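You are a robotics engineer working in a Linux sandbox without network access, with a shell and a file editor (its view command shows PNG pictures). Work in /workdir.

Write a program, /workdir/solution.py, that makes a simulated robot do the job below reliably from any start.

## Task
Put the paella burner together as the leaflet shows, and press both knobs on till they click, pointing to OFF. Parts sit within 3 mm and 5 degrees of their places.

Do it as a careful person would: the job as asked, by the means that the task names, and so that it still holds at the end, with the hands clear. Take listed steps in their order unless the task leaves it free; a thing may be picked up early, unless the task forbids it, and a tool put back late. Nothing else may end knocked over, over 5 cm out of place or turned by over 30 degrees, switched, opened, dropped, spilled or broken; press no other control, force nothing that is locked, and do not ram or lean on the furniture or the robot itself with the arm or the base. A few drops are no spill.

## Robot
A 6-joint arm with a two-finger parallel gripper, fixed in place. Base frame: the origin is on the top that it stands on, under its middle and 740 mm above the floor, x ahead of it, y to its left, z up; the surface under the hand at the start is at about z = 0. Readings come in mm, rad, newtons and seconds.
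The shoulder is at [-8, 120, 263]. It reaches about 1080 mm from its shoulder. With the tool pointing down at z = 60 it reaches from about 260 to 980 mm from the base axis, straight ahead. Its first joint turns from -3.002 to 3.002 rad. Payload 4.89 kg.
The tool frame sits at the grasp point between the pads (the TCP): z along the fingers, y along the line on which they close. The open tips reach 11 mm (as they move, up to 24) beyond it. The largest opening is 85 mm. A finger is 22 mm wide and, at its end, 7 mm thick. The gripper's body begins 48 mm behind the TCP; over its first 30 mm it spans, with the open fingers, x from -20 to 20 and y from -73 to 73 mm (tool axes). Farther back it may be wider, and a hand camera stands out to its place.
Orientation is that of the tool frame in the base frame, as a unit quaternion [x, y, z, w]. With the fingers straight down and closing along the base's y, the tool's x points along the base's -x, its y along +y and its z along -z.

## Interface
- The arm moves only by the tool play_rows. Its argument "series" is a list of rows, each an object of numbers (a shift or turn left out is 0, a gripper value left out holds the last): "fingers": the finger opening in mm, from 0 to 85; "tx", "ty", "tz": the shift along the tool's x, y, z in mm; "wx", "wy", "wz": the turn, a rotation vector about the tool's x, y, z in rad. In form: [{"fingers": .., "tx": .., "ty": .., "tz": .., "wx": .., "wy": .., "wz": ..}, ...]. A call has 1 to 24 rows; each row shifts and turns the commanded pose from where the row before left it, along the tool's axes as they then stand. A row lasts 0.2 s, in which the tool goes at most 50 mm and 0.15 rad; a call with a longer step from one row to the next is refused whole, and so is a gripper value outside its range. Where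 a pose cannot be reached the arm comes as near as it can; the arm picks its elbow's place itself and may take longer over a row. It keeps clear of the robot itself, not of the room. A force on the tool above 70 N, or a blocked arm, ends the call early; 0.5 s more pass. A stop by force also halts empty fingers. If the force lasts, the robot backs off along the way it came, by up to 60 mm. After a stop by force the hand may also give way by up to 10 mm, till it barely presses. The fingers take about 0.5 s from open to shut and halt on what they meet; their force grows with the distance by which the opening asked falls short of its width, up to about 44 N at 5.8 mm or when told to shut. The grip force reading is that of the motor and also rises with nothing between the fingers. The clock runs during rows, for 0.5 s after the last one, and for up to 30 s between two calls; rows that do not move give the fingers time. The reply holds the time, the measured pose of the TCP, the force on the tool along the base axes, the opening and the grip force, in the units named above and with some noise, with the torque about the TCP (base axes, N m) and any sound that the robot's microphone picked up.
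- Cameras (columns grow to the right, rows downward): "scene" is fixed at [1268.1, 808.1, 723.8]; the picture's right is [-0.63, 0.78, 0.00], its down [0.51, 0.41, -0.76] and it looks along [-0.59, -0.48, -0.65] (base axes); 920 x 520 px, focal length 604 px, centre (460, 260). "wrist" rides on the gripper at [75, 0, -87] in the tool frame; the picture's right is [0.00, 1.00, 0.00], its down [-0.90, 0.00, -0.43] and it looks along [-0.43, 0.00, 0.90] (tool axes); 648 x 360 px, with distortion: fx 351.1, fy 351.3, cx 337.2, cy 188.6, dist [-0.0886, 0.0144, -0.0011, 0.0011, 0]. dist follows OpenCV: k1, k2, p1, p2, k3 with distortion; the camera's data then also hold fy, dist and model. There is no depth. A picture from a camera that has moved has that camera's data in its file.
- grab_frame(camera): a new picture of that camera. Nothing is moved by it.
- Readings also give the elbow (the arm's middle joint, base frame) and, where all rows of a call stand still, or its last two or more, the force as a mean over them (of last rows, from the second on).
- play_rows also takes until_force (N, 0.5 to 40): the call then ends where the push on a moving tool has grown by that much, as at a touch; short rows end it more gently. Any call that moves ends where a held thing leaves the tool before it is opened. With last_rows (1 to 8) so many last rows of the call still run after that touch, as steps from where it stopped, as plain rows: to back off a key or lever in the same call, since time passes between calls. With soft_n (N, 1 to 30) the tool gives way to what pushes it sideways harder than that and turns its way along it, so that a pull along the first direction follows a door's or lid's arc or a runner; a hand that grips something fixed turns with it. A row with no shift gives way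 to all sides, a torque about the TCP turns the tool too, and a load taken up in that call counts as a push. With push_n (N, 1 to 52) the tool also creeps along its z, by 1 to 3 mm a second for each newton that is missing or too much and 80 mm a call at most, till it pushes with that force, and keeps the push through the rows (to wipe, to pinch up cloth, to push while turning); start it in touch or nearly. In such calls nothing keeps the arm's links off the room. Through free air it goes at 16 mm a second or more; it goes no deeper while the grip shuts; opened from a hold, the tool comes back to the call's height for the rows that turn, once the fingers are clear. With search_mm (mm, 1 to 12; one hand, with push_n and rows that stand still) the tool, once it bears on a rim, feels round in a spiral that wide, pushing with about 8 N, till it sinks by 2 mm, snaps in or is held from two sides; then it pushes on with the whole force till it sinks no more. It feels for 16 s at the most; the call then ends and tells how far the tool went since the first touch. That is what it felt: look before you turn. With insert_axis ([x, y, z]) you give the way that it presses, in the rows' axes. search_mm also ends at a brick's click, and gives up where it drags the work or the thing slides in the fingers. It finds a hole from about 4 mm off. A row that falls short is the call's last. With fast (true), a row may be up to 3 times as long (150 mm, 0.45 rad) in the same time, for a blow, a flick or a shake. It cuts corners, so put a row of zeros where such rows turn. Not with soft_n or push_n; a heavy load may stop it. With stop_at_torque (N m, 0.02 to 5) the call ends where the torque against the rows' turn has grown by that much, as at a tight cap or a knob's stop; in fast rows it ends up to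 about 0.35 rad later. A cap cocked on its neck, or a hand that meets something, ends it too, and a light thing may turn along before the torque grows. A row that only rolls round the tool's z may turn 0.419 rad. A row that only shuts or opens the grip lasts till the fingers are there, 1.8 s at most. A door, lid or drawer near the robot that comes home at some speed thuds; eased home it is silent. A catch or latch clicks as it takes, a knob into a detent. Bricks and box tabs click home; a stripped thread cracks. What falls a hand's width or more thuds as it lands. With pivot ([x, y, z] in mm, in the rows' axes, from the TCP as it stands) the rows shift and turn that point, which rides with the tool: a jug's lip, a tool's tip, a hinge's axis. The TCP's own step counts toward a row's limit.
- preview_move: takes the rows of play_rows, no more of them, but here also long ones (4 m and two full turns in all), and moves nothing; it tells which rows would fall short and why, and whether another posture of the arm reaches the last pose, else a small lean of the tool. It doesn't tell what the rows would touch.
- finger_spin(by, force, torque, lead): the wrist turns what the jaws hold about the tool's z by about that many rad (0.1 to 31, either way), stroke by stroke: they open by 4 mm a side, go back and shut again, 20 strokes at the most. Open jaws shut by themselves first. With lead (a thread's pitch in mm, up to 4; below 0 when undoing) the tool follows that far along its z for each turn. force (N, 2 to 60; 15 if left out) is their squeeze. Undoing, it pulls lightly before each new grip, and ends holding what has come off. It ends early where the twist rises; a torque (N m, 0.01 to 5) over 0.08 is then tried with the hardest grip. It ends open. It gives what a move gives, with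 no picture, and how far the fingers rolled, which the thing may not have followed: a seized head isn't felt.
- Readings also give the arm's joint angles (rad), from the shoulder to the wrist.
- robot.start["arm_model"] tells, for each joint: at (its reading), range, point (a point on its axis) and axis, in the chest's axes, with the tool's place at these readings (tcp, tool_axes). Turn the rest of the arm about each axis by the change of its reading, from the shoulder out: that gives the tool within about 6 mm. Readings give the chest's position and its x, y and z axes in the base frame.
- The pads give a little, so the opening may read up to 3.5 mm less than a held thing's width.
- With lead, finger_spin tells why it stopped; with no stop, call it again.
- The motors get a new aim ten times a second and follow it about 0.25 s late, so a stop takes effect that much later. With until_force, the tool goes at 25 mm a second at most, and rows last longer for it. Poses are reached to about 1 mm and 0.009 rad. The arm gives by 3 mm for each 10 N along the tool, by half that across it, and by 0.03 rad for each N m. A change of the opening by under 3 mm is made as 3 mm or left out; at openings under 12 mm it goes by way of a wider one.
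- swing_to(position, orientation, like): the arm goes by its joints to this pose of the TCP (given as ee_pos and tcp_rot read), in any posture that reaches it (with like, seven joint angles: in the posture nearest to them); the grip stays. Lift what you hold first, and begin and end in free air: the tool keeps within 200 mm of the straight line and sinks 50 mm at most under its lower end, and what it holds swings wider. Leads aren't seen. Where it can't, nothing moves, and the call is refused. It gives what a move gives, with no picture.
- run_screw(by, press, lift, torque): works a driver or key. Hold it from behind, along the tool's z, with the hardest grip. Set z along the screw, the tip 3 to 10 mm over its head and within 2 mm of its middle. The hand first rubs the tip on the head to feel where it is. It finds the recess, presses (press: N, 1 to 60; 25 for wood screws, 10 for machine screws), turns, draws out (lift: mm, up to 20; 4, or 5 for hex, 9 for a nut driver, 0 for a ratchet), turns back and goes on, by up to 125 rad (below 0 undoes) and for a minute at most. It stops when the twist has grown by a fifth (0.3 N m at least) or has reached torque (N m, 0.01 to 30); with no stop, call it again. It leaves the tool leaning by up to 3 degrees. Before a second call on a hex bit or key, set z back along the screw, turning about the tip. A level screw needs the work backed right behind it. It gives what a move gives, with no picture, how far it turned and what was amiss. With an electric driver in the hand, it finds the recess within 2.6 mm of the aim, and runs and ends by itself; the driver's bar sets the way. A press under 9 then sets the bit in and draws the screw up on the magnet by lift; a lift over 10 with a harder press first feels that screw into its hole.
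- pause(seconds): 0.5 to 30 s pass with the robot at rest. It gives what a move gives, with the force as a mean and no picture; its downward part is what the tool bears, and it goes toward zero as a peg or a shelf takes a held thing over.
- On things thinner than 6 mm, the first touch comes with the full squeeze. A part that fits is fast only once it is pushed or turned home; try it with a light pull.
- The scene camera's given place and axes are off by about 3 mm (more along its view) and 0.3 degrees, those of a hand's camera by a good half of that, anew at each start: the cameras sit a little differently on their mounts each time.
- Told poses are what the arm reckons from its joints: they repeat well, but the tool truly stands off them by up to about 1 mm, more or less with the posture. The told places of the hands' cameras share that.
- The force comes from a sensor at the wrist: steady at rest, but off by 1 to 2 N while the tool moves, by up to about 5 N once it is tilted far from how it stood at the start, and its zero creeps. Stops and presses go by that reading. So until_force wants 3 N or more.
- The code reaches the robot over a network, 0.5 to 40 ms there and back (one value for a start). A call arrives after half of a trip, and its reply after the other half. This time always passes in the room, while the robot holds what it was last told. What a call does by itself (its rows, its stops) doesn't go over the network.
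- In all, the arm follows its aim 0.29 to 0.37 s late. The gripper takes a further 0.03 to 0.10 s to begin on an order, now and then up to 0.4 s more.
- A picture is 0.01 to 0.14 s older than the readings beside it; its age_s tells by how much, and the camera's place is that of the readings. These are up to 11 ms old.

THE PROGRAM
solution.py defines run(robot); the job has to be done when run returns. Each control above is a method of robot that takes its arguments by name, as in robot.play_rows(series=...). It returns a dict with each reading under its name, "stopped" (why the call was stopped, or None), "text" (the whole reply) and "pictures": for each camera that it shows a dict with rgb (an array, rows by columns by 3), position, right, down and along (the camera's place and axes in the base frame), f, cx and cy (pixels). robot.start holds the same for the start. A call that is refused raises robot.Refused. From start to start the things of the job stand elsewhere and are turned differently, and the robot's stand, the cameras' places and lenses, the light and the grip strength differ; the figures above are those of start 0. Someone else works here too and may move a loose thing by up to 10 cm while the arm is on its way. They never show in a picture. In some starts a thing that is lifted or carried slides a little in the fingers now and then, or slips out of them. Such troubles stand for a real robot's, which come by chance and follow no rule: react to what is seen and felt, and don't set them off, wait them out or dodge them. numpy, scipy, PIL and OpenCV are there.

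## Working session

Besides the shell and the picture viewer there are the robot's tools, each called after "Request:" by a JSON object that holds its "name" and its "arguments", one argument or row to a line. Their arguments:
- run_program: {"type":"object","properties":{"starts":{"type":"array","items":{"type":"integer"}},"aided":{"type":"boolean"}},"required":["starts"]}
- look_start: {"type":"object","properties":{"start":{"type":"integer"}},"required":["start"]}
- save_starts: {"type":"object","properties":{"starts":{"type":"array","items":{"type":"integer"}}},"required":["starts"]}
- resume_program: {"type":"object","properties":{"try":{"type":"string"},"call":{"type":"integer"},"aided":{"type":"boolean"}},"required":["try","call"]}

Start 0 reads:
time: 0.0
ee_pos: [365.1, 325.3, 290.9]
tcp_rot: [0.0, 1.0, 0.0, 0.0]
wrist_force: [0.0, 0.0, 0.0]
torque: [0.0, 0.0, 0.0]
grip_width: 85.0
finger_force: 0.0
joint angles: [0.513, -0.082, 0.0, 2.056, 1.974, 1.571, 0.513]
elbow: [26.0, -11.1, 687.1]
chest position: [-0.0, -0.0, 263.0]
chest axes: [[1.0, 0.0, 0.0], [0.0, 1.0, 0.0], [0.0, 0.0, 1.0]]
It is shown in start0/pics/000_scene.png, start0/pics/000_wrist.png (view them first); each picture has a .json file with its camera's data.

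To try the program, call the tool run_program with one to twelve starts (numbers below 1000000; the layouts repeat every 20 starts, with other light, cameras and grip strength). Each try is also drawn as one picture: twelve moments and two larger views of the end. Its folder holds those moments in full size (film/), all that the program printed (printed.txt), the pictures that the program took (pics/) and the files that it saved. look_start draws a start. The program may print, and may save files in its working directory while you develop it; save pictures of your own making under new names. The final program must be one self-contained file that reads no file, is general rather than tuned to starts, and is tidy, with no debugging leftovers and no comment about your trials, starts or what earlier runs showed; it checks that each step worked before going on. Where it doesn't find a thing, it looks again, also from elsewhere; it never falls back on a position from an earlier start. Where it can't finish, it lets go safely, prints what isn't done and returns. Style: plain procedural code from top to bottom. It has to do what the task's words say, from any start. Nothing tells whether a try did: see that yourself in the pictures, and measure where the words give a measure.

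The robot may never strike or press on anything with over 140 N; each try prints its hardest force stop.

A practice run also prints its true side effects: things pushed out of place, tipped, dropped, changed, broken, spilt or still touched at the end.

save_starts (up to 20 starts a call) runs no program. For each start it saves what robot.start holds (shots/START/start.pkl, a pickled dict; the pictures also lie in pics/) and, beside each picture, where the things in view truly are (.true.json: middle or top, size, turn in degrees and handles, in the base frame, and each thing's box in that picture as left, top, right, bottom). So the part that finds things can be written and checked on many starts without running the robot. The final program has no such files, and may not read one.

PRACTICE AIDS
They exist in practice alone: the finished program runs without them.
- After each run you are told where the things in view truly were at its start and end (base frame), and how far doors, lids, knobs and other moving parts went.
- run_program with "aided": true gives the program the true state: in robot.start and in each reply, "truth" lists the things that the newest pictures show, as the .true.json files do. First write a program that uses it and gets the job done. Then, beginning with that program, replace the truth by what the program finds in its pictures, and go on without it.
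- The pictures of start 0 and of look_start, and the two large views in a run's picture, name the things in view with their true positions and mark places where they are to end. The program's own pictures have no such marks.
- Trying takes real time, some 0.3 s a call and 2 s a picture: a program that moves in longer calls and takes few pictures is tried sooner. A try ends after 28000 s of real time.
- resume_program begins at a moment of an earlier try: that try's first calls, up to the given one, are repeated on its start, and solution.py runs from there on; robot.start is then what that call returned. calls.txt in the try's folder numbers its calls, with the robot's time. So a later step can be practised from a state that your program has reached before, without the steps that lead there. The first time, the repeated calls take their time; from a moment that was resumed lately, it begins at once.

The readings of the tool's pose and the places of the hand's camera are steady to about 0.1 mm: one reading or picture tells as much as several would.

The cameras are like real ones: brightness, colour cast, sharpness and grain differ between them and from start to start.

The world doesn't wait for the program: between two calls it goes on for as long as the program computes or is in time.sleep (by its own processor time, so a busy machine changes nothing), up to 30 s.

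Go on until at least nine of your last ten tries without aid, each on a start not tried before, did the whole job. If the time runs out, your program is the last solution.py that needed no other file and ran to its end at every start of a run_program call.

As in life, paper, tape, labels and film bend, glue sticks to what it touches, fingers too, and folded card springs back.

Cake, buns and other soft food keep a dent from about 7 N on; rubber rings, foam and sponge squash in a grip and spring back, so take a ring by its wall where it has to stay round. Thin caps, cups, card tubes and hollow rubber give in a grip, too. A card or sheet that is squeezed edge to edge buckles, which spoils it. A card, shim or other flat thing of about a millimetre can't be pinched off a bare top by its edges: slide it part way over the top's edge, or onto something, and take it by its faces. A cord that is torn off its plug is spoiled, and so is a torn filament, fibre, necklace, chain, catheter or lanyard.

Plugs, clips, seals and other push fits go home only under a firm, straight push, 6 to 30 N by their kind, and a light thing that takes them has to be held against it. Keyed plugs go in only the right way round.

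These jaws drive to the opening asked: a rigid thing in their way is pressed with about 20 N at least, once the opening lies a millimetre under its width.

```bash
cd /workdir; ls -laR . | head -50; cat start0/pics/*.json; nproc; free -g; python3 -c "import cv2, scipy, numpy; print(cv2.__version__, scipy.__version__, numpy.__version__)"
```

```text
.:
total 16
drwxr-xr-x  4 agent agent 4096 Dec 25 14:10 .
drwxr-xr-x 22 root  root  4096 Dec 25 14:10 ..
drwxr-xr-x  2 agent agent 4096 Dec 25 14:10 pics
drwxr-xr-x  3 agent agent 4096 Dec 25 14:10 start0

./pics:
total 8
drwxr-xr-x 2 agent agent 4096 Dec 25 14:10 .
drwxr-xr-x 4 agent agent 4096 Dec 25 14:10 ..

./start0:
total 12
drwxr-xr-x 3 agent agent 4096 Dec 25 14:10 .
drwxr-xr-x 4 agent agent 4096 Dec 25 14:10 ..
drwxr-xr-x 2 agent agent 4096 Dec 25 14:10 pics

./start0/pics:
total 1144
drwxr-xr-x 2 agent agent   4096 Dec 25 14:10 .
drwxr-xr-x 3 agent agent   4096 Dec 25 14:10 ..
-rw-r--r-- 1 agent agent    196 Jan  1  1970 000_scene.json
-rw-r--r-- 1 agent agent 839821 Jan  1  1970 000_scene.png
-rw-r--r-- 1 agent agent    269 Jan  1  1970 000_wrist.json
-rw-r--r-- 1 agent agent 309914 Jan  1  1970 000_wrist.png
{"position": [1268.1, 808.1, 723.8], "right": [-0.6274, 0.7787, 0.0], "down": [0.5062, 0.4079, -0.7598], "along": [-0.5917, -0.4768, -0.6501], "f": 603.5, "cx": 460.0, "cy": 260.0, "age_s": 0.064}{"position": [291.1, 326.1, 376.9], "right": [0.0002, 1.0, -0.0009], "down": [0.902, 0.0002, 0.4317], "along": [0.4317, -0.001, -0.902], "f": 351.1, "cx": 337.2, "cy": 188.6, "fy": 351.3, "dist": [-0.0886, 0.0144, -0.0011, 0.0011, 0], "model": "radial", "age_s": 0.035}2
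               total        used        free      shared  buff/cache   available
Mem:               3           0           3           0           0           3
Swap:              0           0           0
4.12.0 1.16.1 2.3.5
```

View /workdir/start0/pics/000_scene.png

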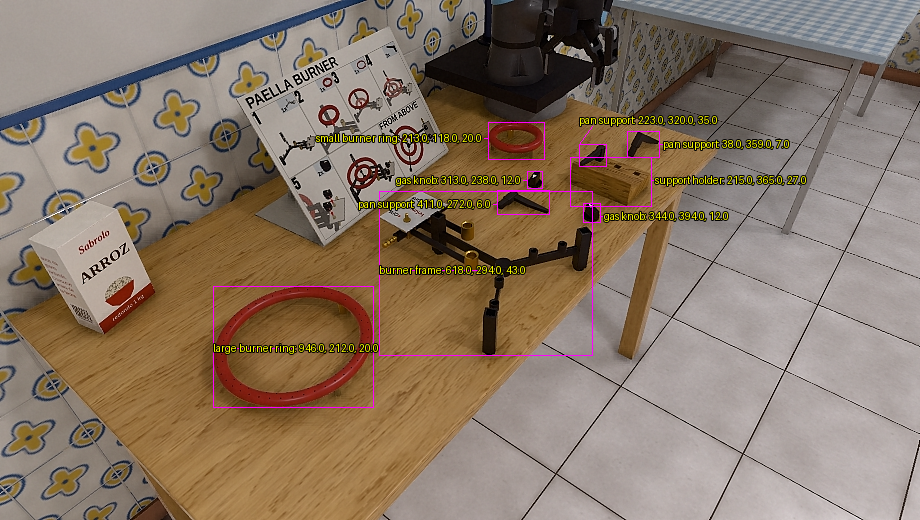

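View /workdir/start0/pics/000_wrist.png

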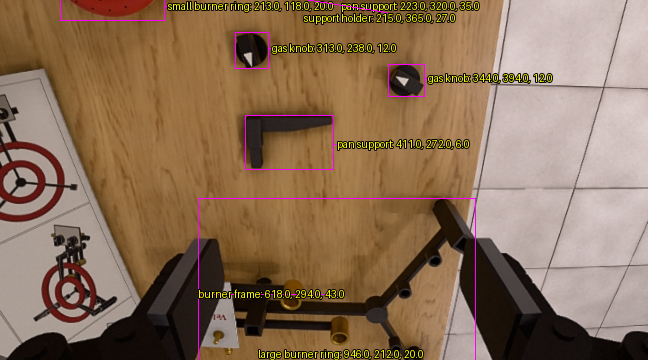

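Request:
{"name": "save_starts", "arguments": {
  "starts": [0,1,2,3,4,5,6,7,8,9,10,11,12,13,14,15,16,17,18,19]
}}

```text
shots/0: start.pkl, pics/000_scene.true.json, pics/000_wrist.true.json
shots/1: start.pkl, pics/000_scene.true.json, pics/000_wrist.true.json
shots/2: start.pkl, pics/000_scene.true.json, pics/000_wrist.true.json
shots/3: start.pkl, pics/000_scene.true.json, pics/000_wrist.true.json
shots/4: start.pkl, pics/000_scene.true.json, pics/000_wrist.true.json
shots/5: start.pkl, pics/000_scene.true.json, pics/000_wrist.true.json
shots/6: start.pkl, pics/000_scene.true.json, pics/000_wrist.true.json
shots/7: start.pkl, pics/000_scene.true.json, pics/000_wrist.true.json
shots/8: start.pkl, pics/000_scene.true.json, pics/000_wrist.true.json
shots/9: start.pkl, pics/000_scene.true.json, pics/000_wrist.true.json
shots/10: start.pkl, pics/000_scene.true.json, pics/000_wrist.true.json
shots/11: start.pkl, pics/000_scene.true.json, pics/000_wrist.true.json
shots/12: start.pkl, pics/000_scene.true.json, pics/000_wrist.true.json
shots/13: start.pkl, pics/000_scene.true.json, pics/000_wrist.true.json
shots/14: start.pkl, pics/000_scene.true.json, pics/000_wrist.true.json
shots/15: start.pkl, pics/000_scene.true.json, pics/000_wrist.true.json
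shots/16: start.pkl, pics/000_scene.true.json, pics/000_wrist.true.json
shots/17: start.pkl, pics/000_scene.true.json, pics/000_wrist.true.json
shots/18: start.pkl, pics/000_scene.true.json, pics/000_wrist.true.json
shots/19: start.pkl, pics/000_scene.true.json, pics/000_wrist.true.json
```

```bash
cd /workdir; ls -R shots | head -30; ls pics | head; cat shots/0/*.true.json shots/0/*/*.true.json
```

```text
shots:
0
1
10
11
12
13
14
15
16
17
18
19
2
3
4
5
6
7
8
9

shots/0:
pics
start.pkl

shots/0/pics:
000_scene.json
000_scene.png
000_scene.true.json
{"time_s": 0.0, "things": [{"name": "burner frame", "centre": [618.0, 294.0, 43.0], "size": [337.0, 287.0, 85.0], "yaw": -92.0, "tilt": 0, "foot_top_z": [0.0, 85.0], "box": [379, 191, 592, 355]}, {"name": "small burner ring", "centre": [213.0, 118.0, 20.0], "size": [128.0, 128.0, 39.0], "yaw": -165.0, "tilt": 0, "foot_top_z": [0.0, 39.0], "box": [488, 122, 544, 159]}, {"name": "large burner ring", "centre": [946.0, 212.0, 20.0], "size": [238.0, 238.0, 39.0], "yaw": -158.0, "tilt": 0, "foot_top_z": [0.0, 39.0], "box": [213, 286, 373, 407]}, {"name": "pan support", "centre": [38.0, 359.0, 7.0], "size": [93.0, 16.0, 58.0], "yaw": -13.0, "tilt": 32, "foot_top_z": [-42.0, 56.0], "box": [627, 131, 659, 157]}, {"name": "pan support", "centre": [411.0, 272.0, 6.0], "size": [93.0, 16.0, 58.0], "yaw": -91.0, "tilt": 90, "foot_top_z": [-4.0, 17.0], "box": [497, 190, 549, 214]}, {"name": "pan support", "centre": [223.0, 320.0, 35.0], "size": [93.0, 16.0, 58.0], "yaw": 180.0, "tilt": 0, "foot_top_z": [6.0, 64.0], "box": [579, 144, 606, 166]}, {"name": "gas knob", "centre": [313.0, 238.0, 12.0], "size": [32.0, 32.0, 24.0], "yaw": 13.0, "tilt": 0, "foot_top_z": [0.0, 24.0], "box": [527, 171, 542, 188]}, {"name": "gas knob", "centre": [344.0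, 394.0, 12.0], "size": [32.0, 32.0, 24.0], "yaw": -118.0, "tilt": 0, "foot_top_z": [0.0, 24.0], "box": [583, 203, 600, 222]}, {"name": "support holder", "centre": [215.0, 365.0, 27.0], "size": [100.0, 136.0, 54.0], "yaw": 180.0, "tilt": 0, "foot_top_z": [0.0, 54.0], "box": [570, 157, 651, 206]}]}{"time_s": 0.0, "things": [{"name": "burner frame", "centre": [618.0, 294.0, 43.0], "size": [337.0, 287.0, 85.0], "yaw": -92.0, "tilt": 0, "foot_top_z": [0.0, 85.0], "box": [198, 198, 475, 391]}, {"name": "small burner ring", "centre": [213.0, 118.0, 20.0], "size": [128.0, 128.0, 39.0], "yaw": -165.0, "tilt": 0, "foot_top_z": [0.0, 39.0], "box": [60, -12, 164, 20]}, {"name": "large burner ring", "centre": [946.0, 212.0, 20.0], "size": [238.0, 238.0, 39.0], "yaw": -158.0, "tilt": 0, "foot_top_z": [0.0, 39.0], "box": [258, 381, 269, 392]}, {"name": "pan support", "centre": [38.0, 359.0, 7.0], "size": [93.0, 16.0, 58.0], "yaw": -13.0, "tilt": 32, "foot_top_z": [-42.0, 56.0]}, {"name": "pan support", "centre": [411.0, 272.0, 6.0], "size": [93.0, 16.0, 58.0], "yaw": -91.0, "tilt": 90, "foot_top_z": [-4.0, 17.0], "box": [245, 115, 333, 169]}, {"name": "pan support", "centre": [223.0, 320.0, 35.0], "size": [93.0, 16.0, 58.0], "yaw": 180.0, "tilt": 0, "foot_top_z": [6.0, 64.0], "box": [327, -17, 337, -2]}, {"name": "gas knob", "centre": [313.0, 238.0, 12.0], "size": [32.0, 32.0, 24.0], "yaw": 13.0, "tilt": 0, "foot_top_z": [0.0, 24.0], "box": [235, 32, 268, 68]}, {"name": "gas knob", "centre": [344.0, 394.0, 12.0], "size": [32.0, 32.0, 24.0], "yaw": -118.0, "tilt": 0, "foot_top_z": [0.0, 24.0], "box": [388, 64, 424, 96]}, {"name": "support holder", "centre": [215.0, 365.0, 27.0], "size": [100.0, 136.0, 54.0], "yaw": 180.0, "tilt": 0, "foot_top_z": [0.0, 54.0], "box": [304, -16, 468, -1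]}]}cat: 'shots/0/*.true.json': No such file or directory
```

```bash
cd /workdir; python3 -c "
import pickle, json
s=pickle.load(open('shots/0/start.pkl','rb'))
for k,v in s.items():
    if k=='pictures':
        for c,p in v.items(): print(c,{a:(b if a!='rgb' else b.shape) for a,b in p.items()})
    else: print(k,repr(v))
for i in range(20):
    t=json.load(open(f'shots/{i}/pics/000_scene.true.json'))
    s=pickle.load(open(f'shots/{i}/start.pkl','rb'))
    print(i, s['ee_pos'], s['pictures']['scene']['position'])
    for x in t['things']: print('   ',x['name'],x['centre'],x['size'],x['yaw'],x['tilt'])
"
python3 -c "
import cv2
im=cv2.imread('/workdir/shots/0/pics/000_scene.png')
cv2.imwrite('/tmp/a.png',cv2.resize(im[20:260,220:470],None,fx=4,fy=4,interpolation=cv2.INTER_CUBIC))
cv2.imwrite('/tmp/b.png',cv2.resize(im[110:370,360:680],None,fx=4,fy=4,interpolation=cv2.INTER_CUBIC))
"
```

```text
stopped None
text 'time: 0.0\nee_pos: [365.1, 325.3, 290.9]\ntcp_rot: [0.0, 1.0, 0.0, 0.0]\nwrist_force: [0.0, 0.0, 0.0]\ntorque: [0.0, 0.0, 0.0]\ngrip_width: 85.0\nfinger_force: 0.0\njoint angles: [0.513, -0.082, 0.0, 2.056, 1.974, 1.571, 0.513]\nelbow: [26.0, -11.1, 687.1]\nchest position: [-0.0, -0.0, 263.0]\nchest axes: [[1.0, 0.0, 0.0], [0.0, 1.0, 0.0], [0.0, 0.0, 1.0]]'
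time 0.0
ee_pos [365.1, 325.3, 290.9]
tcp_rot [0.0, 1.0, 0.0, 0.0]
wrist_force [0.0, 0.0, 0.0]
torque [0.0, 0.0, 0.0]
grip_width 85.0
finger_force 0.0
joint angles [0.513, -0.082, 0.0, 2.056, 1.974, 1.571, 0.513]
elbow [26.0, -11.1, 687.1]
chest position [-0.0, -0.0, 263.0]
chest axes [[1.0, 0.0, 0.0], [0.0, 1.0, 0.0], [0.0, 0.0, 1.0]]
scene {'position': array([1268.1,  808.1,  723.8]), 'right': array([-0.6274,  0.7787,  0.    ]), 'down': array([ 0.5062,  0.4079, -0.7598]), 'along': array([-0.5917, -0.4768, -0.6501]), 'f': 603.5, 'cx': 460.0, 'cy': 260.0, 'age_s': 0.064, 'rgb': (520, 920, 3)}
wrist {'position': array([291.1, 326.1, 376.9]), 'right': array([ 2.e-04,  1.e+00, -9.e-04]), 'down': array([9.020e-01, 2.000e-04, 4.317e-01]), 'along': array([ 0.4317, -0.001 , -0.902 ]), 'f': 351.1, 'cx': 337.2, 'cy': 188.6, 'fy': 351.3, 'dist': array([-0.0886,  0.0144, -0.0011,  0.0011,  0.    ]), 'model': 'radial', 'age_s': 0.035, 'rgb': (360, 648, 3)}
arm_model {'at': [0.51278, -0.08238, 0.0, 2.05652, 1.97397, 1.57115, 0.51313], 'range': [[-2.96706, 2.96706], [-1.65806, 1.95477], [0.0, 0.0], [0.03491, 2.86234], [-1.15192, 4.76475], [-2.96706, 2.96706], [-3.05433, 3.05433]], 'point': [[60.0, 0.0, 0.0], [-7.7, 120.3, 0.0], [-7.7, 120.3, 0.0], [26.1, -11.1, 423.6], [340.3, 165.8, 269.7], [278.0, 276.5, 269.7], [365.1, 325.5, 169.7]], 'axis': [[0.0, 0.0, 1.0], [-0.4905, 0.8714, 0.0], [0.0, 0.0, 0.0], [-0.4905, 0.8714, 0.0], [0.4905, -0.8714, 0.0], [-0.8714, -0.4905, 0.0001], [0.0001, -0.0004, -1.0]], 'slides': [False, False, False, False, False, False, False], 'tcp': [365.1, 325.4, 27.7], 'tool_axes': [[-1.0, 0.0004, -0.0001], [0.0004, 1.0, -0.0004], [0.0001, -0.0004, -1.0]]}
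0 [365.1, 325.3, 290.9] [1268.1  808.1  723.8]
    burner frame [618.0, 294.0, 43.0] [337.0, 287.0, 85.0] -92.0 0
    small burner ring [213.0, 118.0, 20.0] [128.0, 128.0, 39.0] -165.0 0
    large burner ring [946.0, 212.0, 20.0] [238.0, 238.0, 39.0] -158.0 0
    pan support [38.0, 359.0, 7.0] [93.0, 16.0, 58.0] -13.0 32
    pan support [411.0, 272.0, 6.0] [93.0, 16.0, 58.0] -91.0 90
    pan support [223.0, 320.0, 35.0] [93.0, 16.0, 58.0] 180.0 0
    gas knob [313.0, 238.0, 12.0] [32.0, 32.0, 24.0] 13.0 0
    gas knob [344.0, 394.0, 12.0] [32.0, 32.0, 24.0] -118.0 0
    support holder [215.0, 365.0, 27.0] [100.0, 136.0, 54.0] 180.0 0
1 [339.7, 501.9, 357.3] [-330.6  337.7  719.2]
    burner frame [524.0, 212.0, 43.0] [337.0, 287.0, 85.0] 175.0 0
    small burner ring [229.0, 111.0, 20.0] [128.0, 128.0, 39.0] -178.0 0
    large burner ring [902.0, 266.0, 20.0] [238.0, 238.0, 39.0] -143.0 0
    pan support [223.0, 360.0, 35.0] [93.0, 16.0, 58.0] -180.0 0
    pan support [68.0, 379.0, 7.0] [93.0, 16.0, 58.0] 1.0 32
    pan support [71.0, 249.0, 6.0] [93.0, 16.0, 58.0] 85.0 90
    gas knob [678.0, 412.0, 12.0] [32.0, 32.0, 24.0] -160.0 0
    gas knob [302.0, 407.0, 12.0] [32.0, 32.0, 24.0] -94.0 0
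    support holder [215.0, 315.0, 27.0] [100.0, 136.0, 54.0] -180.0 0
2 [405.6, 227.2, 375.6] [-162.4  667.1  839.4]
    burner frame [527.0, 199.0, 43.0] [337.0, 287.0, 85.0] 177.0 0
    small burner ring [226.0, 142.0, 20.0] [128.0, 128.0, 39.0] -160.0 0
    large burner ring [909.0, 219.0, 20.0] [238.0, 238.0, 39.0] 120.0 0
    pan support [60.0, 337.0, 6.0] [93.0, 16.0, 58.0] 137.0 90
    pan support [269.0, 399.0, 7.0] [93.0, 16.0, 58.0] 169.0 32
    pan support [247.0, 269.0, 35.0] [93.0, 16.0, 58.0] -178.0 0
    gas knob [598.0, 392.0, 12.0] [32.0, 32.0, 24.0] -58.0 0
    gas knob [348.0, 389.0, 12.0] [32.0, 32.0, 24.0] 132.0 0
    support holder [237.0, 314.0, 27.0] [100.0, 136.0, 54.0] -178.0 0
    leaflet [494.0, -105.0, 133.0] [420.0, 193.0, 265.0] -169.0 0
3 [329.4, -476.2, 281.0] [1211.1 -422.6  965.5]
    burner frame [590.0, -155.0, 43.0] [337.0, 287.0, 85.0] 3.0 0
    small burner ring [881.0, -71.0, 20.0] [128.0, 128.0, 39.0] 6.0 0
    large burner ring [259.0, -190.0, 20.0] [238.0, 238.0, 39.0] -95.0 0
    pan support [826.0, -365.0, -13.0] [93.0, 16.0, 58.0] -70.0 0
    pan support [1051.0, -215.0, 6.0] [93.0, 16.0, 58.0] -38.0 90
    pan support [927.0, -203.0, 6.0] [93.0, 16.0, 58.0] -15.0 90
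    gas knob [632.0, -354.0, 12.0] [32.0, 32.0, 24.0] 139.0 0
    gas knob [720.0, -346.0, 12.0] [32.0, 32.0, 24.0] -59.0 0
4 [635.1, 98.7, 320.4] [1052.8  761.9  886.7]
    burner frame [548.0, 212.0, 43.0] [337.0, 287.0, 85.0] -176.0 0
    small burner ring [270.0, 128.0, 20.0] [128.0, 128.0, 39.0] -165.0 0
    large burner ring [891.0, 198.0, 20.0] [238.0, 238.0, 39.0] -176.0 0
    pan support [220.0, 413.0, 6.0] [93.0, 16.0, 58.0] 152.0 90
    pan support [223.0, 315.0, 35.0] [93.0, 16.0, 58.0] 180.0 0
    pan support [119.0, 207.0, 6.0] [93.0, 16.0, 58.0] -117.0 90
    gas knob [320.0, 280.0, 12.0] [32.0, 32.0, 24.0] -111.0 0
    gas knob [602.0, 412.0, 12.0] [32.0, 32.0, 24.0] -167.0 0
    leaflet [528.0, -79.0, 133.0] [420.0, 193.0, 265.0] -176.0 0
5 [396.1, 382.1, 316.3] [1045.8  608.   997.1]
    burner frame [561.0, 235.0, 43.0] [337.0, 287.0, 85.0] -15.0 0
    small burner ring [244.0, 113.0, 20.0] [128.0, 128.0, 39.0] -153.0 0
    large burner ring [934.0, 63.0, 20.0] [238.0, 238.0, 39.0] 101.0 0
    pan support [223.0, 360.0, 35.0] [93.0, 16.0, 58.0] -180.0 0
    pan support [223.0, 315.0, 35.0] [93.0, 16.0, 58.0] -180.0 0
    pan support [147.0, 428.0, 6.0] [93.0, 16.0, 58.0] 4.0 90
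    gas knob [303.0, 392.0, 12.0] [32.0, 32.0, 24.0] 177.0 0
    gas knob [109.0, 323.0, 12.0] [32.0, 32.0, 24.0] 130.0 0
    support holder [215.0, 315.0, 27.0] [100.0, 136.0, 54.0] -180.0 0
6 [383.2, -207.8, 299.4] [  657.3 -1086.9   959.8]
    burner frame [328.0, -384.0, 42.0] [337.0, 287.0, 85.0] 90.0 0
    small burner ring [228.0, -99.0, 20.0] [128.0, 128.0, 39.0] 122.0 0
    large burner ring [306.0, -819.0, 20.0] [238.0, 238.0, 39.0] 132.0 0
    pan support [474.0, 60.0, 6.0] [93.0, 16.0, 58.0] 79.0 90
    pan support [406.0, 30.0, 6.0] [93.0, 16.0, 58.0] 96.0 90
    pan support [362.0, 6.0, 6.0] [93.0, 16.0, 58.0] 137.0 90
    gas knob [361.0, -166.0, 12.0] [32.0, 32.0, 24.0] -137.0 0
    gas knob [493.0, -152.0, 12.0] [32.0, 32.0, 24.0] 113.0 0
    support holder [415.0, -65.0, 27.0] [100.0, 136.0, 54.0] 90.0 0
7 [396.6, -436.8, 297.5] [  745.2 -1071.6   860.1]
    burner frame [332.0, -447.0, 43.0] [337.0, 287.0, 85.0] 99.0 0
    small burner ring [206.0, -145.0, 20.0] [128.0, 128.0, 39.0] 125.0 0
    large burner ring [252.0, -806.0, 20.0] [238.0, 238.0, 39.0] -180.0 0
    pan support [349.0, 16.0, 7.0] [93.0, 16.0, 58.0] 1.0 32
    pan support [414.0, -123.0, 35.0] [93.0, 16.0, 58.0] 90.0 0
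    pan support [369.0, -123.0, 35.0] [93.0, 16.0, 58.0] 90.0 0
    gas knob [459.0, -219.0, 12.0] [32.0, 32.0, 24.0] 43.0 0
    gas knob [525.0, -171.0, 12.0] [32.0, 32.0, 24.0] 121.0 0
    support holder [414.0, -115.0, 27.0] [100.0, 136.0, 54.0] 90.0 0
    leaflet [8.0, -485.0, 133.0] [420.0, 193.0, 265.0] 90.0 0
8 [516.7, 39.9, 314.0] [1595.3  753.9  919.8]
    burner frame [515.0, 285.0, 43.0] [337.0, 287.0, 85.0] 180.0 0
    small burner ring [220.0, 182.0, 20.0] [128.0, 128.0, 39.0] -148.0 0
    large burner ring [873.0, 281.0, 20.0] [238.0, 238.0, 39.0] -128.0 0
    pan support [251.0, 418.0, 34.0] [93.0, 16.0, 58.0] 138.0 7
    pan support [99.0, 340.0, 7.0] [93.0, 16.0, 58.0] -24.0 32
    pan support [240.0, 320.0, 35.0] [93.0, 16.0, 58.0] -178.0 0
    gas knob [485.0, 481.0, 12.0] [32.0, 32.0, 24.0] -46.0 0
    gas knob [61.0, 420.0, 12.0] [32.0, 32.0, 24.0] -94.0 0
    leaflet [520.0, -70.0, 133.0] [420.0, 193.0, 265.0] 177.0 0
9 [179.0, 491.2, 278.0] [1176.   761.5  932.8]
    burner frame [553.0, 216.0, 43.0] [337.0, 287.0, 85.0] 176.0 0
    small burner ring [271.0, 142.0, 20.0] [128.0, 128.0, 39.0] -147.0 0
    large burner ring [975.0, 194.0, 20.0] [238.0, 238.0, 39.0] 22.0 0
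    pan support [85.0, 373.0, 6.0] [93.0, 16.0, 58.0] 162.0 90
    pan support [229.0, 316.0, 35.0] [93.0, 16.0, 58.0] 177.0 0
    pan support [339.0, 405.0, 6.0] [93.0, 16.0, 58.0] 0.0 90
    gas knob [495.0, 408.0, 12.0] [32.0, 32.0, 24.0] -94.0 0
    gas knob [423.0, 419.0, 12.0] [32.0, 32.0, 24.0] 87.0 0
    support holder [220.0, 316.0, 27.0] [100.0, 136.0, 54.0] 177.0 0
10 [547.2, 233.4, 358.7] [1223.2  712.8  890.2]
    burner frame [515.0, 185.0, 43.0] [337.0, 287.0, 85.0] 180.0 0
    small burner ring [207.0, 74.0, 20.0] [128.0, 128.0, 39.0] 178.0 0
    large burner ring [900.0, 186.0, 20.0] [238.0, 238.0, 39.0] 107.0 0
    pan support [255.0, 362.0, 6.0] [93.0, 16.0, 58.0] 144.0 90
    pan support [102.0, 349.0, 6.0] [93.0, 16.0, 58.0] 116.0 90
    pan support [225.0, 236.0, 35.0] [93.0, 16.0, 58.0] 178.0 0
    gas knob [518.0, 365.0, 12.0] [32.0, 32.0, 24.0] 113.0 0
    gas knob [308.0, 274.0, 12.0] [32.0, 32.0, 24.0] 13.0 0
11 [201.6, 417.3, 341.0] [1263.4  921.  1298.9]
    burner frame [538.0, 310.0, 43.0] [337.0, 287.0, 85.0] 9.0 0
    small burner ring [248.0, 185.0, 20.0] [128.0, 128.0, 39.0] -152.0 0
    large burner ring [912.0, 275.0, 20.0] [238.0, 238.0, 39.0] -138.0 0
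    pan support [223.0, 410.0, 35.0] [93.0, 16.0, 58.0] -180.0 0
    pan support [191.0, 480.0, 6.0] [93.0, 16.0, 58.0] 0.0 90
    pan support [93.0, 194.0, 6.0] [93.0, 16.0, 58.0] -130.0 90
    gas knob [312.0, 392.0, 12.0] [32.0, 32.0, 24.0] -134.0 0
    gas knob [308.0, 453.0, 12.0] [32.0, 32.0, 24.0] -55.0 0
    support holder [215.0, 365.0, 27.0] [100.0, 136.0, 54.0] -180.0 0
12 [576.2, -95.1, 336.2] [-211.   825.  1201.1]
    burner frame [561.0, 216.0, 43.0] [337.0, 287.0, 85.0] -179.0 0
    small burner ring [243.0, 162.0, 20.0] [128.0, 128.0, 39.0] -141.0 0
    large burner ring [922.0, 201.0, 20.0] [238.0, 238.0, 39.0] -113.0 0
    pan support [256.0, 396.0, 6.0] [93.0, 16.0, 58.0] 117.0 90
    pan support [126.0, 371.0, 6.0] [93.0, 16.0, 58.0] -132.0 90
    pan support [203.0, 296.0, 35.0] [93.0, 16.0, 58.0] -177.0 0
    gas knob [386.0, 353.0, 12.0] [32.0, 32.0, 24.0] -130.0 0
    gas knob [483.0, 415.0, 12.0] [32.0, 32.0, 24.0] 11.0 0
    leaflet [621.0, -108.0, 133.0] [420.0, 193.0, 265.0] 180.0 0
13 [623.4, 37.8, 305.7] [-152.9  532.5  890.5]
    burner frame [535.0, 260.0, 43.0] [337.0, 287.0, 85.0] 178.0 0
    small burner ring [252.0, 109.0, 20.0] [128.0, 128.0, 39.0] -124.0 0
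    large burner ring [899.0, 218.0, 20.0] [238.0, 238.0, 39.0] 152.0 0
    pan support [193.0, 395.0, 6.0] [93.0, 16.0, 58.0] 149.0 90
    pan support [223.0, 315.0, 35.0] [93.0, 16.0, 58.0] 180.0 0
    pan support [66.0, 233.0, 7.0] [93.0, 16.0, 58.0] -26.0 32
    gas knob [323.0, 371.0, 12.0] [32.0, 32.0, 24.0] 153.0 0
    gas knob [85.0, 322.0, 12.0] [32.0, 32.0, 24.0] -125.0 0
    leaflet [497.0, -129.0, 133.0] [420.0, 193.0, 265.0] 173.0 0
14 [377.1, 518.3, 366.1] [1116.8  638.3  906.6]
    burner frame [519.0, 234.0, 43.0] [337.0, 287.0, 85.0] 179.0 0
    small burner ring [231.0, 138.0, 20.0] [128.0, 128.0, 39.0] -158.0 0
    large burner ring [865.0, 216.0, 20.0] [238.0, 238.0, 39.0] -69.0 0
    pan support [133.0, 390.0, 6.0] [93.0, 16.0, 58.0] 175.0 90
    pan support [280.0, 338.0, 35.0] [93.0, 16.0, 58.0] 22.0 10
    pan support [112.0, 286.0, 6.0] [93.0, 16.0, 58.0] 96.0 90
    gas knob [547.0, 390.0, 12.0] [32.0, 32.0, 24.0] -140.0 0
    gas knob [439.0, 414.0, 12.0] [32.0, 32.0, 24.0] -175.0 0
    support holder [215.0, 315.0, 27.0] [100.0, 136.0, 54.0] -180.0 0
15 [129.0, -561.3, 368.0] [ 1024.3 -1374.7   969.6]
    burner frame [333.0, -462.0, 42.0] [337.0, 287.0, 85.0] 90.0 0
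    small burner ring [235.0, -99.0, 20.0] [128.0, 128.0, 39.0] 104.0 0
    large burner ring [214.0, -824.0, 20.0] [238.0, 238.0, 39.0] 99.0 0
    pan support [438.0, -194.0, 6.0] [93.0, 16.0, 58.0] -52.0 90
    pan support [390.0, 19.0, 6.0] [93.0, 16.0, 58.0] -3.0 90
    pan support [498.0, -177.0, 6.0] [93.0, 16.0, 58.0] -18.0 90
    gas knob [519.0, -382.0, 12.0] [32.0, 32.0, 24.0] -133.0 0
    gas knob [486.0, 34.0, 12.0] [32.0, 32.0, 24.0] 160.0 0
    leaflet [61.0, -446.0, 133.0] [420.0, 193.0, 265.0] 89.0 0
16 [147.4, -614.7, 345.1] [ 503.9 -964.6  998.7]
    burner frame [309.0, -395.0, 43.0] [337.0, 287.0, 85.0] 87.0 0
    small burner ring [200.0, -121.0, 20.0] [128.0, 128.0, 39.0] 89.0 0
    large burner ring [314.0, -785.0, 20.0] [238.0, 238.0, 39.0] -89.0 0
    pan support [509.0, 27.0, 6.0] [93.0, 16.0, 58.0] 69.0 90
    pan support [362.0, 68.0, 7.0] [93.0, 16.0, 58.0] -13.0 32
    pan support [364.0, -52.0, 35.0] [93.0, 16.0, 58.0] 89.0 0
    gas knob [492.0, -165.0, 12.0] [32.0, 32.0, 24.0] 149.0 0
    gas knob [506.0, -323.0, 12.0] [32.0, 32.0, 24.0] 137.0 0
    leaflet [-12.0, -445.0, 133.0] [420.0, 193.0, 265.0] 83.0 0
    rice box [-60.0, -920.0, 90.0] [110.0, 60.0, 180.0] 104.0 0
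17 [391.9, 307.3, 291.2] [-231.9  625.3  689.5]
    burner frame [550.0, 209.0, 43.0] [337.0, 287.0, 85.0] -174.0 0
    small burner ring [216.0, 84.0, 20.0] [128.0, 128.0, 39.0] -137.0 0
    large burner ring [902.0, 212.0, 20.0] [238.0, 238.0, 39.0] 21.0 0
    pan support [96.0, 334.0, 6.0] [93.0, 16.0, 58.0] -99.0 90
    pan support [240.0, 309.0, 35.0] [93.0, 16.0, 58.0] 179.0 0
    pan support [254.0, 409.0, 6.0] [93.0, 16.0, 58.0] 136.0 90
    gas knob [335.0, 309.0, 12.0] [32.0, 32.0, 24.0] 83.0 0
    gas knob [562.0, 417.0, 12.0] [32.0, 32.0, 24.0] -68.0 0
    support holder [232.0, 309.0, 27.0] [100.0, 136.0, 54.0] 179.0 0
18 [545.8, 74.4, 337.1] [ -4.6 669.3 947. ]
    burner frame [518.0, 189.0, 43.0] [337.0, 287.0, 85.0] 180.0 0
    small burner ring [207.0, 118.0, 20.0] [128.0, 128.0, 39.0] -160.0 0
    large burner ring [896.0, 255.0, 20.0] [238.0, 238.0, 39.0] -173.0 0
    pan support [236.0, 392.0, 35.0] [93.0, 16.0, 58.0] 180.0 0
    pan support [236.0, 347.0, 35.0] [93.0, 16.0, 58.0] 180.0 0
    pan support [98.0, 288.0, 6.0] [93.0, 16.0, 58.0] 66.0 90
    gas knob [492.0, 404.0, 12.0] [32.0, 32.0, 24.0] -43.0 0
    gas knob [409.0, 411.0, 12.0] [32.0, 32.0, 24.0] 17.0 0
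    leaflet [467.0, -91.0, 133.0] [420.0, 193.0, 265.0] 179.0 0
19 [430.0, 195.7, 326.0] [ 33.9 666.7 986.1]
    burner frame [553.0, 224.0, 43.0] [337.0, 287.0, 85.0] -178.0 0
    small burner ring [210.0, 106.0, 20.0] [128.0, 128.0, 39.0] -179.0 0
    large burner ring [953.0, 153.0, 20.0] [238.0, 238.0, 39.0] -114.0 0
    pan support [387.0, 421.0, 6.0] [93.0, 16.0, 58.0] 1.0 90
    pan support [180.0, 401.0, 6.0] [93.0, 16.0, 58.0] 138.0 90
    pan support [223.0, 270.0, 35.0] [93.0, 16.0, 58.0] 180.0 0
    gas knob [323.0, 294.0, 12.0] [32.0, 32.0, 24.0] -142.0 0
    gas knob [306.0, 378.0, 12.0] [32.0, 32.0, 24.0] 165.0 0
    leaflet [564.0, -79.0, 133.0] [420.0, 193.0, 265.0] -179.0 0
    support holder [215.0, 315.0, 27.0] [100.0, 136.0, 54.0] 180.0 0
```

View /tmp/a.png

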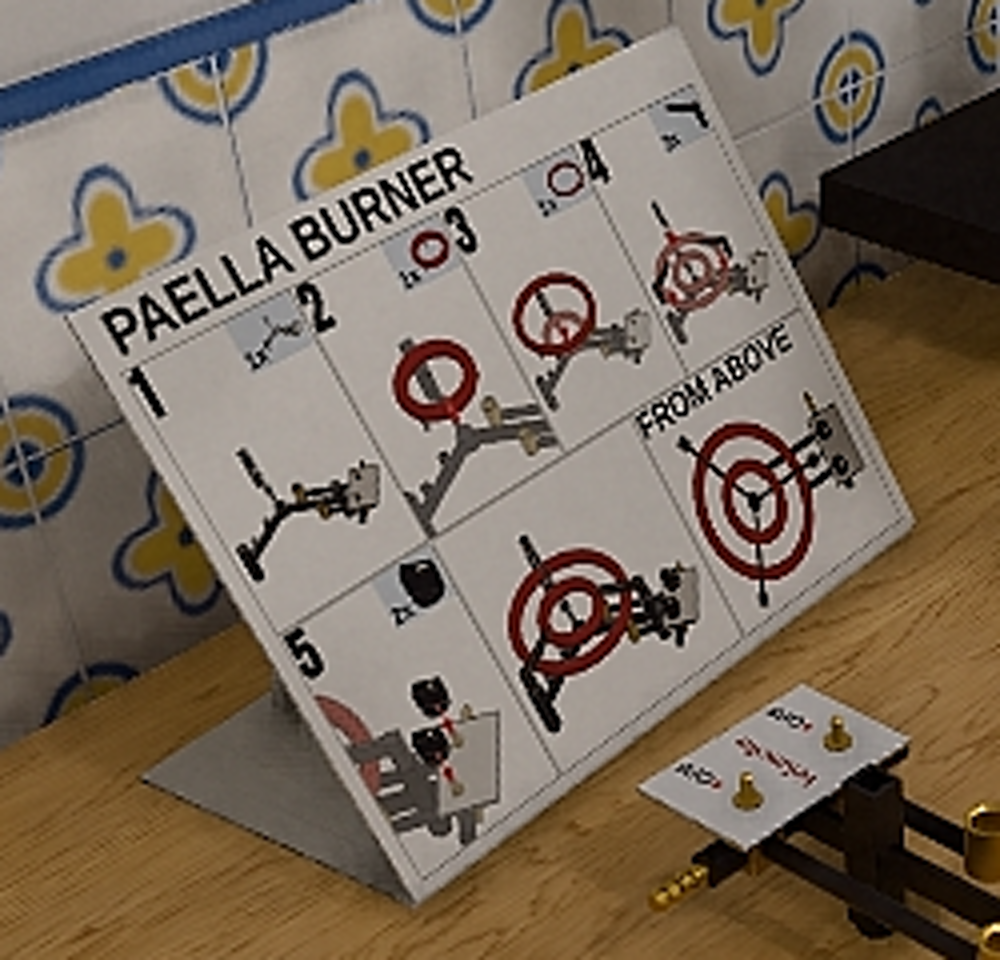

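View /tmp/b.png

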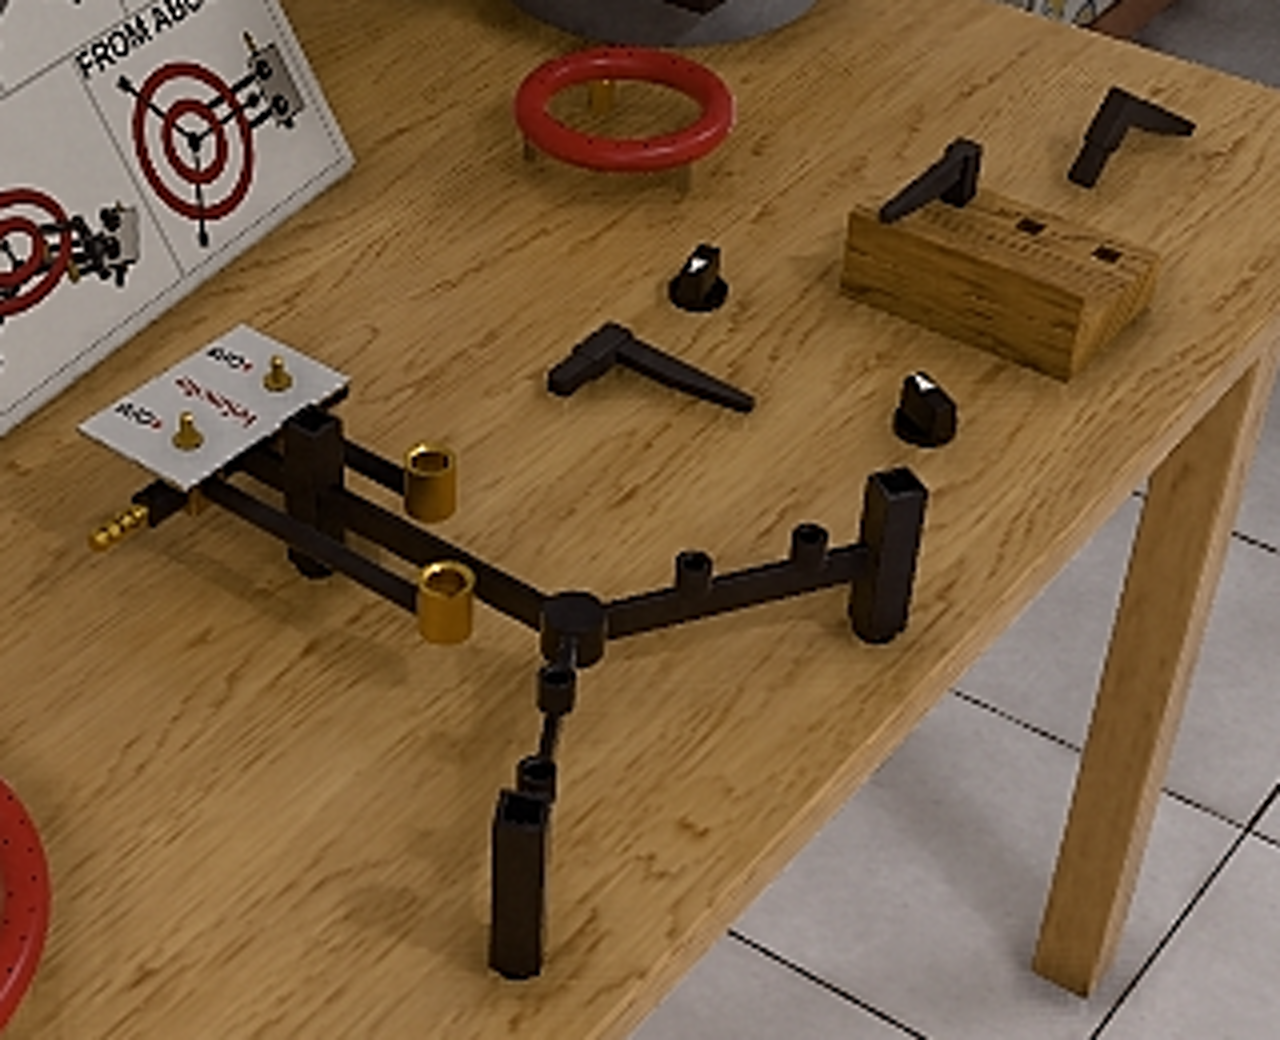

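```bash
cd /workdir; python3 -c "
import cv2, numpy as np
for k in range(5):
    ims=[]
    for i in range(4*k,4*k+4):
        im=cv2.imread(f'shots/{i}/pics/000_scene.png'); cv2.putText(im,str(i),(10,30),0,1,(0,255,0),2); ims.append(im)
    cv2.imwrite(f'/tmp/m{k}.png',np.vstack([np.hstack(ims[:2]),np.hstack(ims[2:])]))
"
```

```text
(no output)
```

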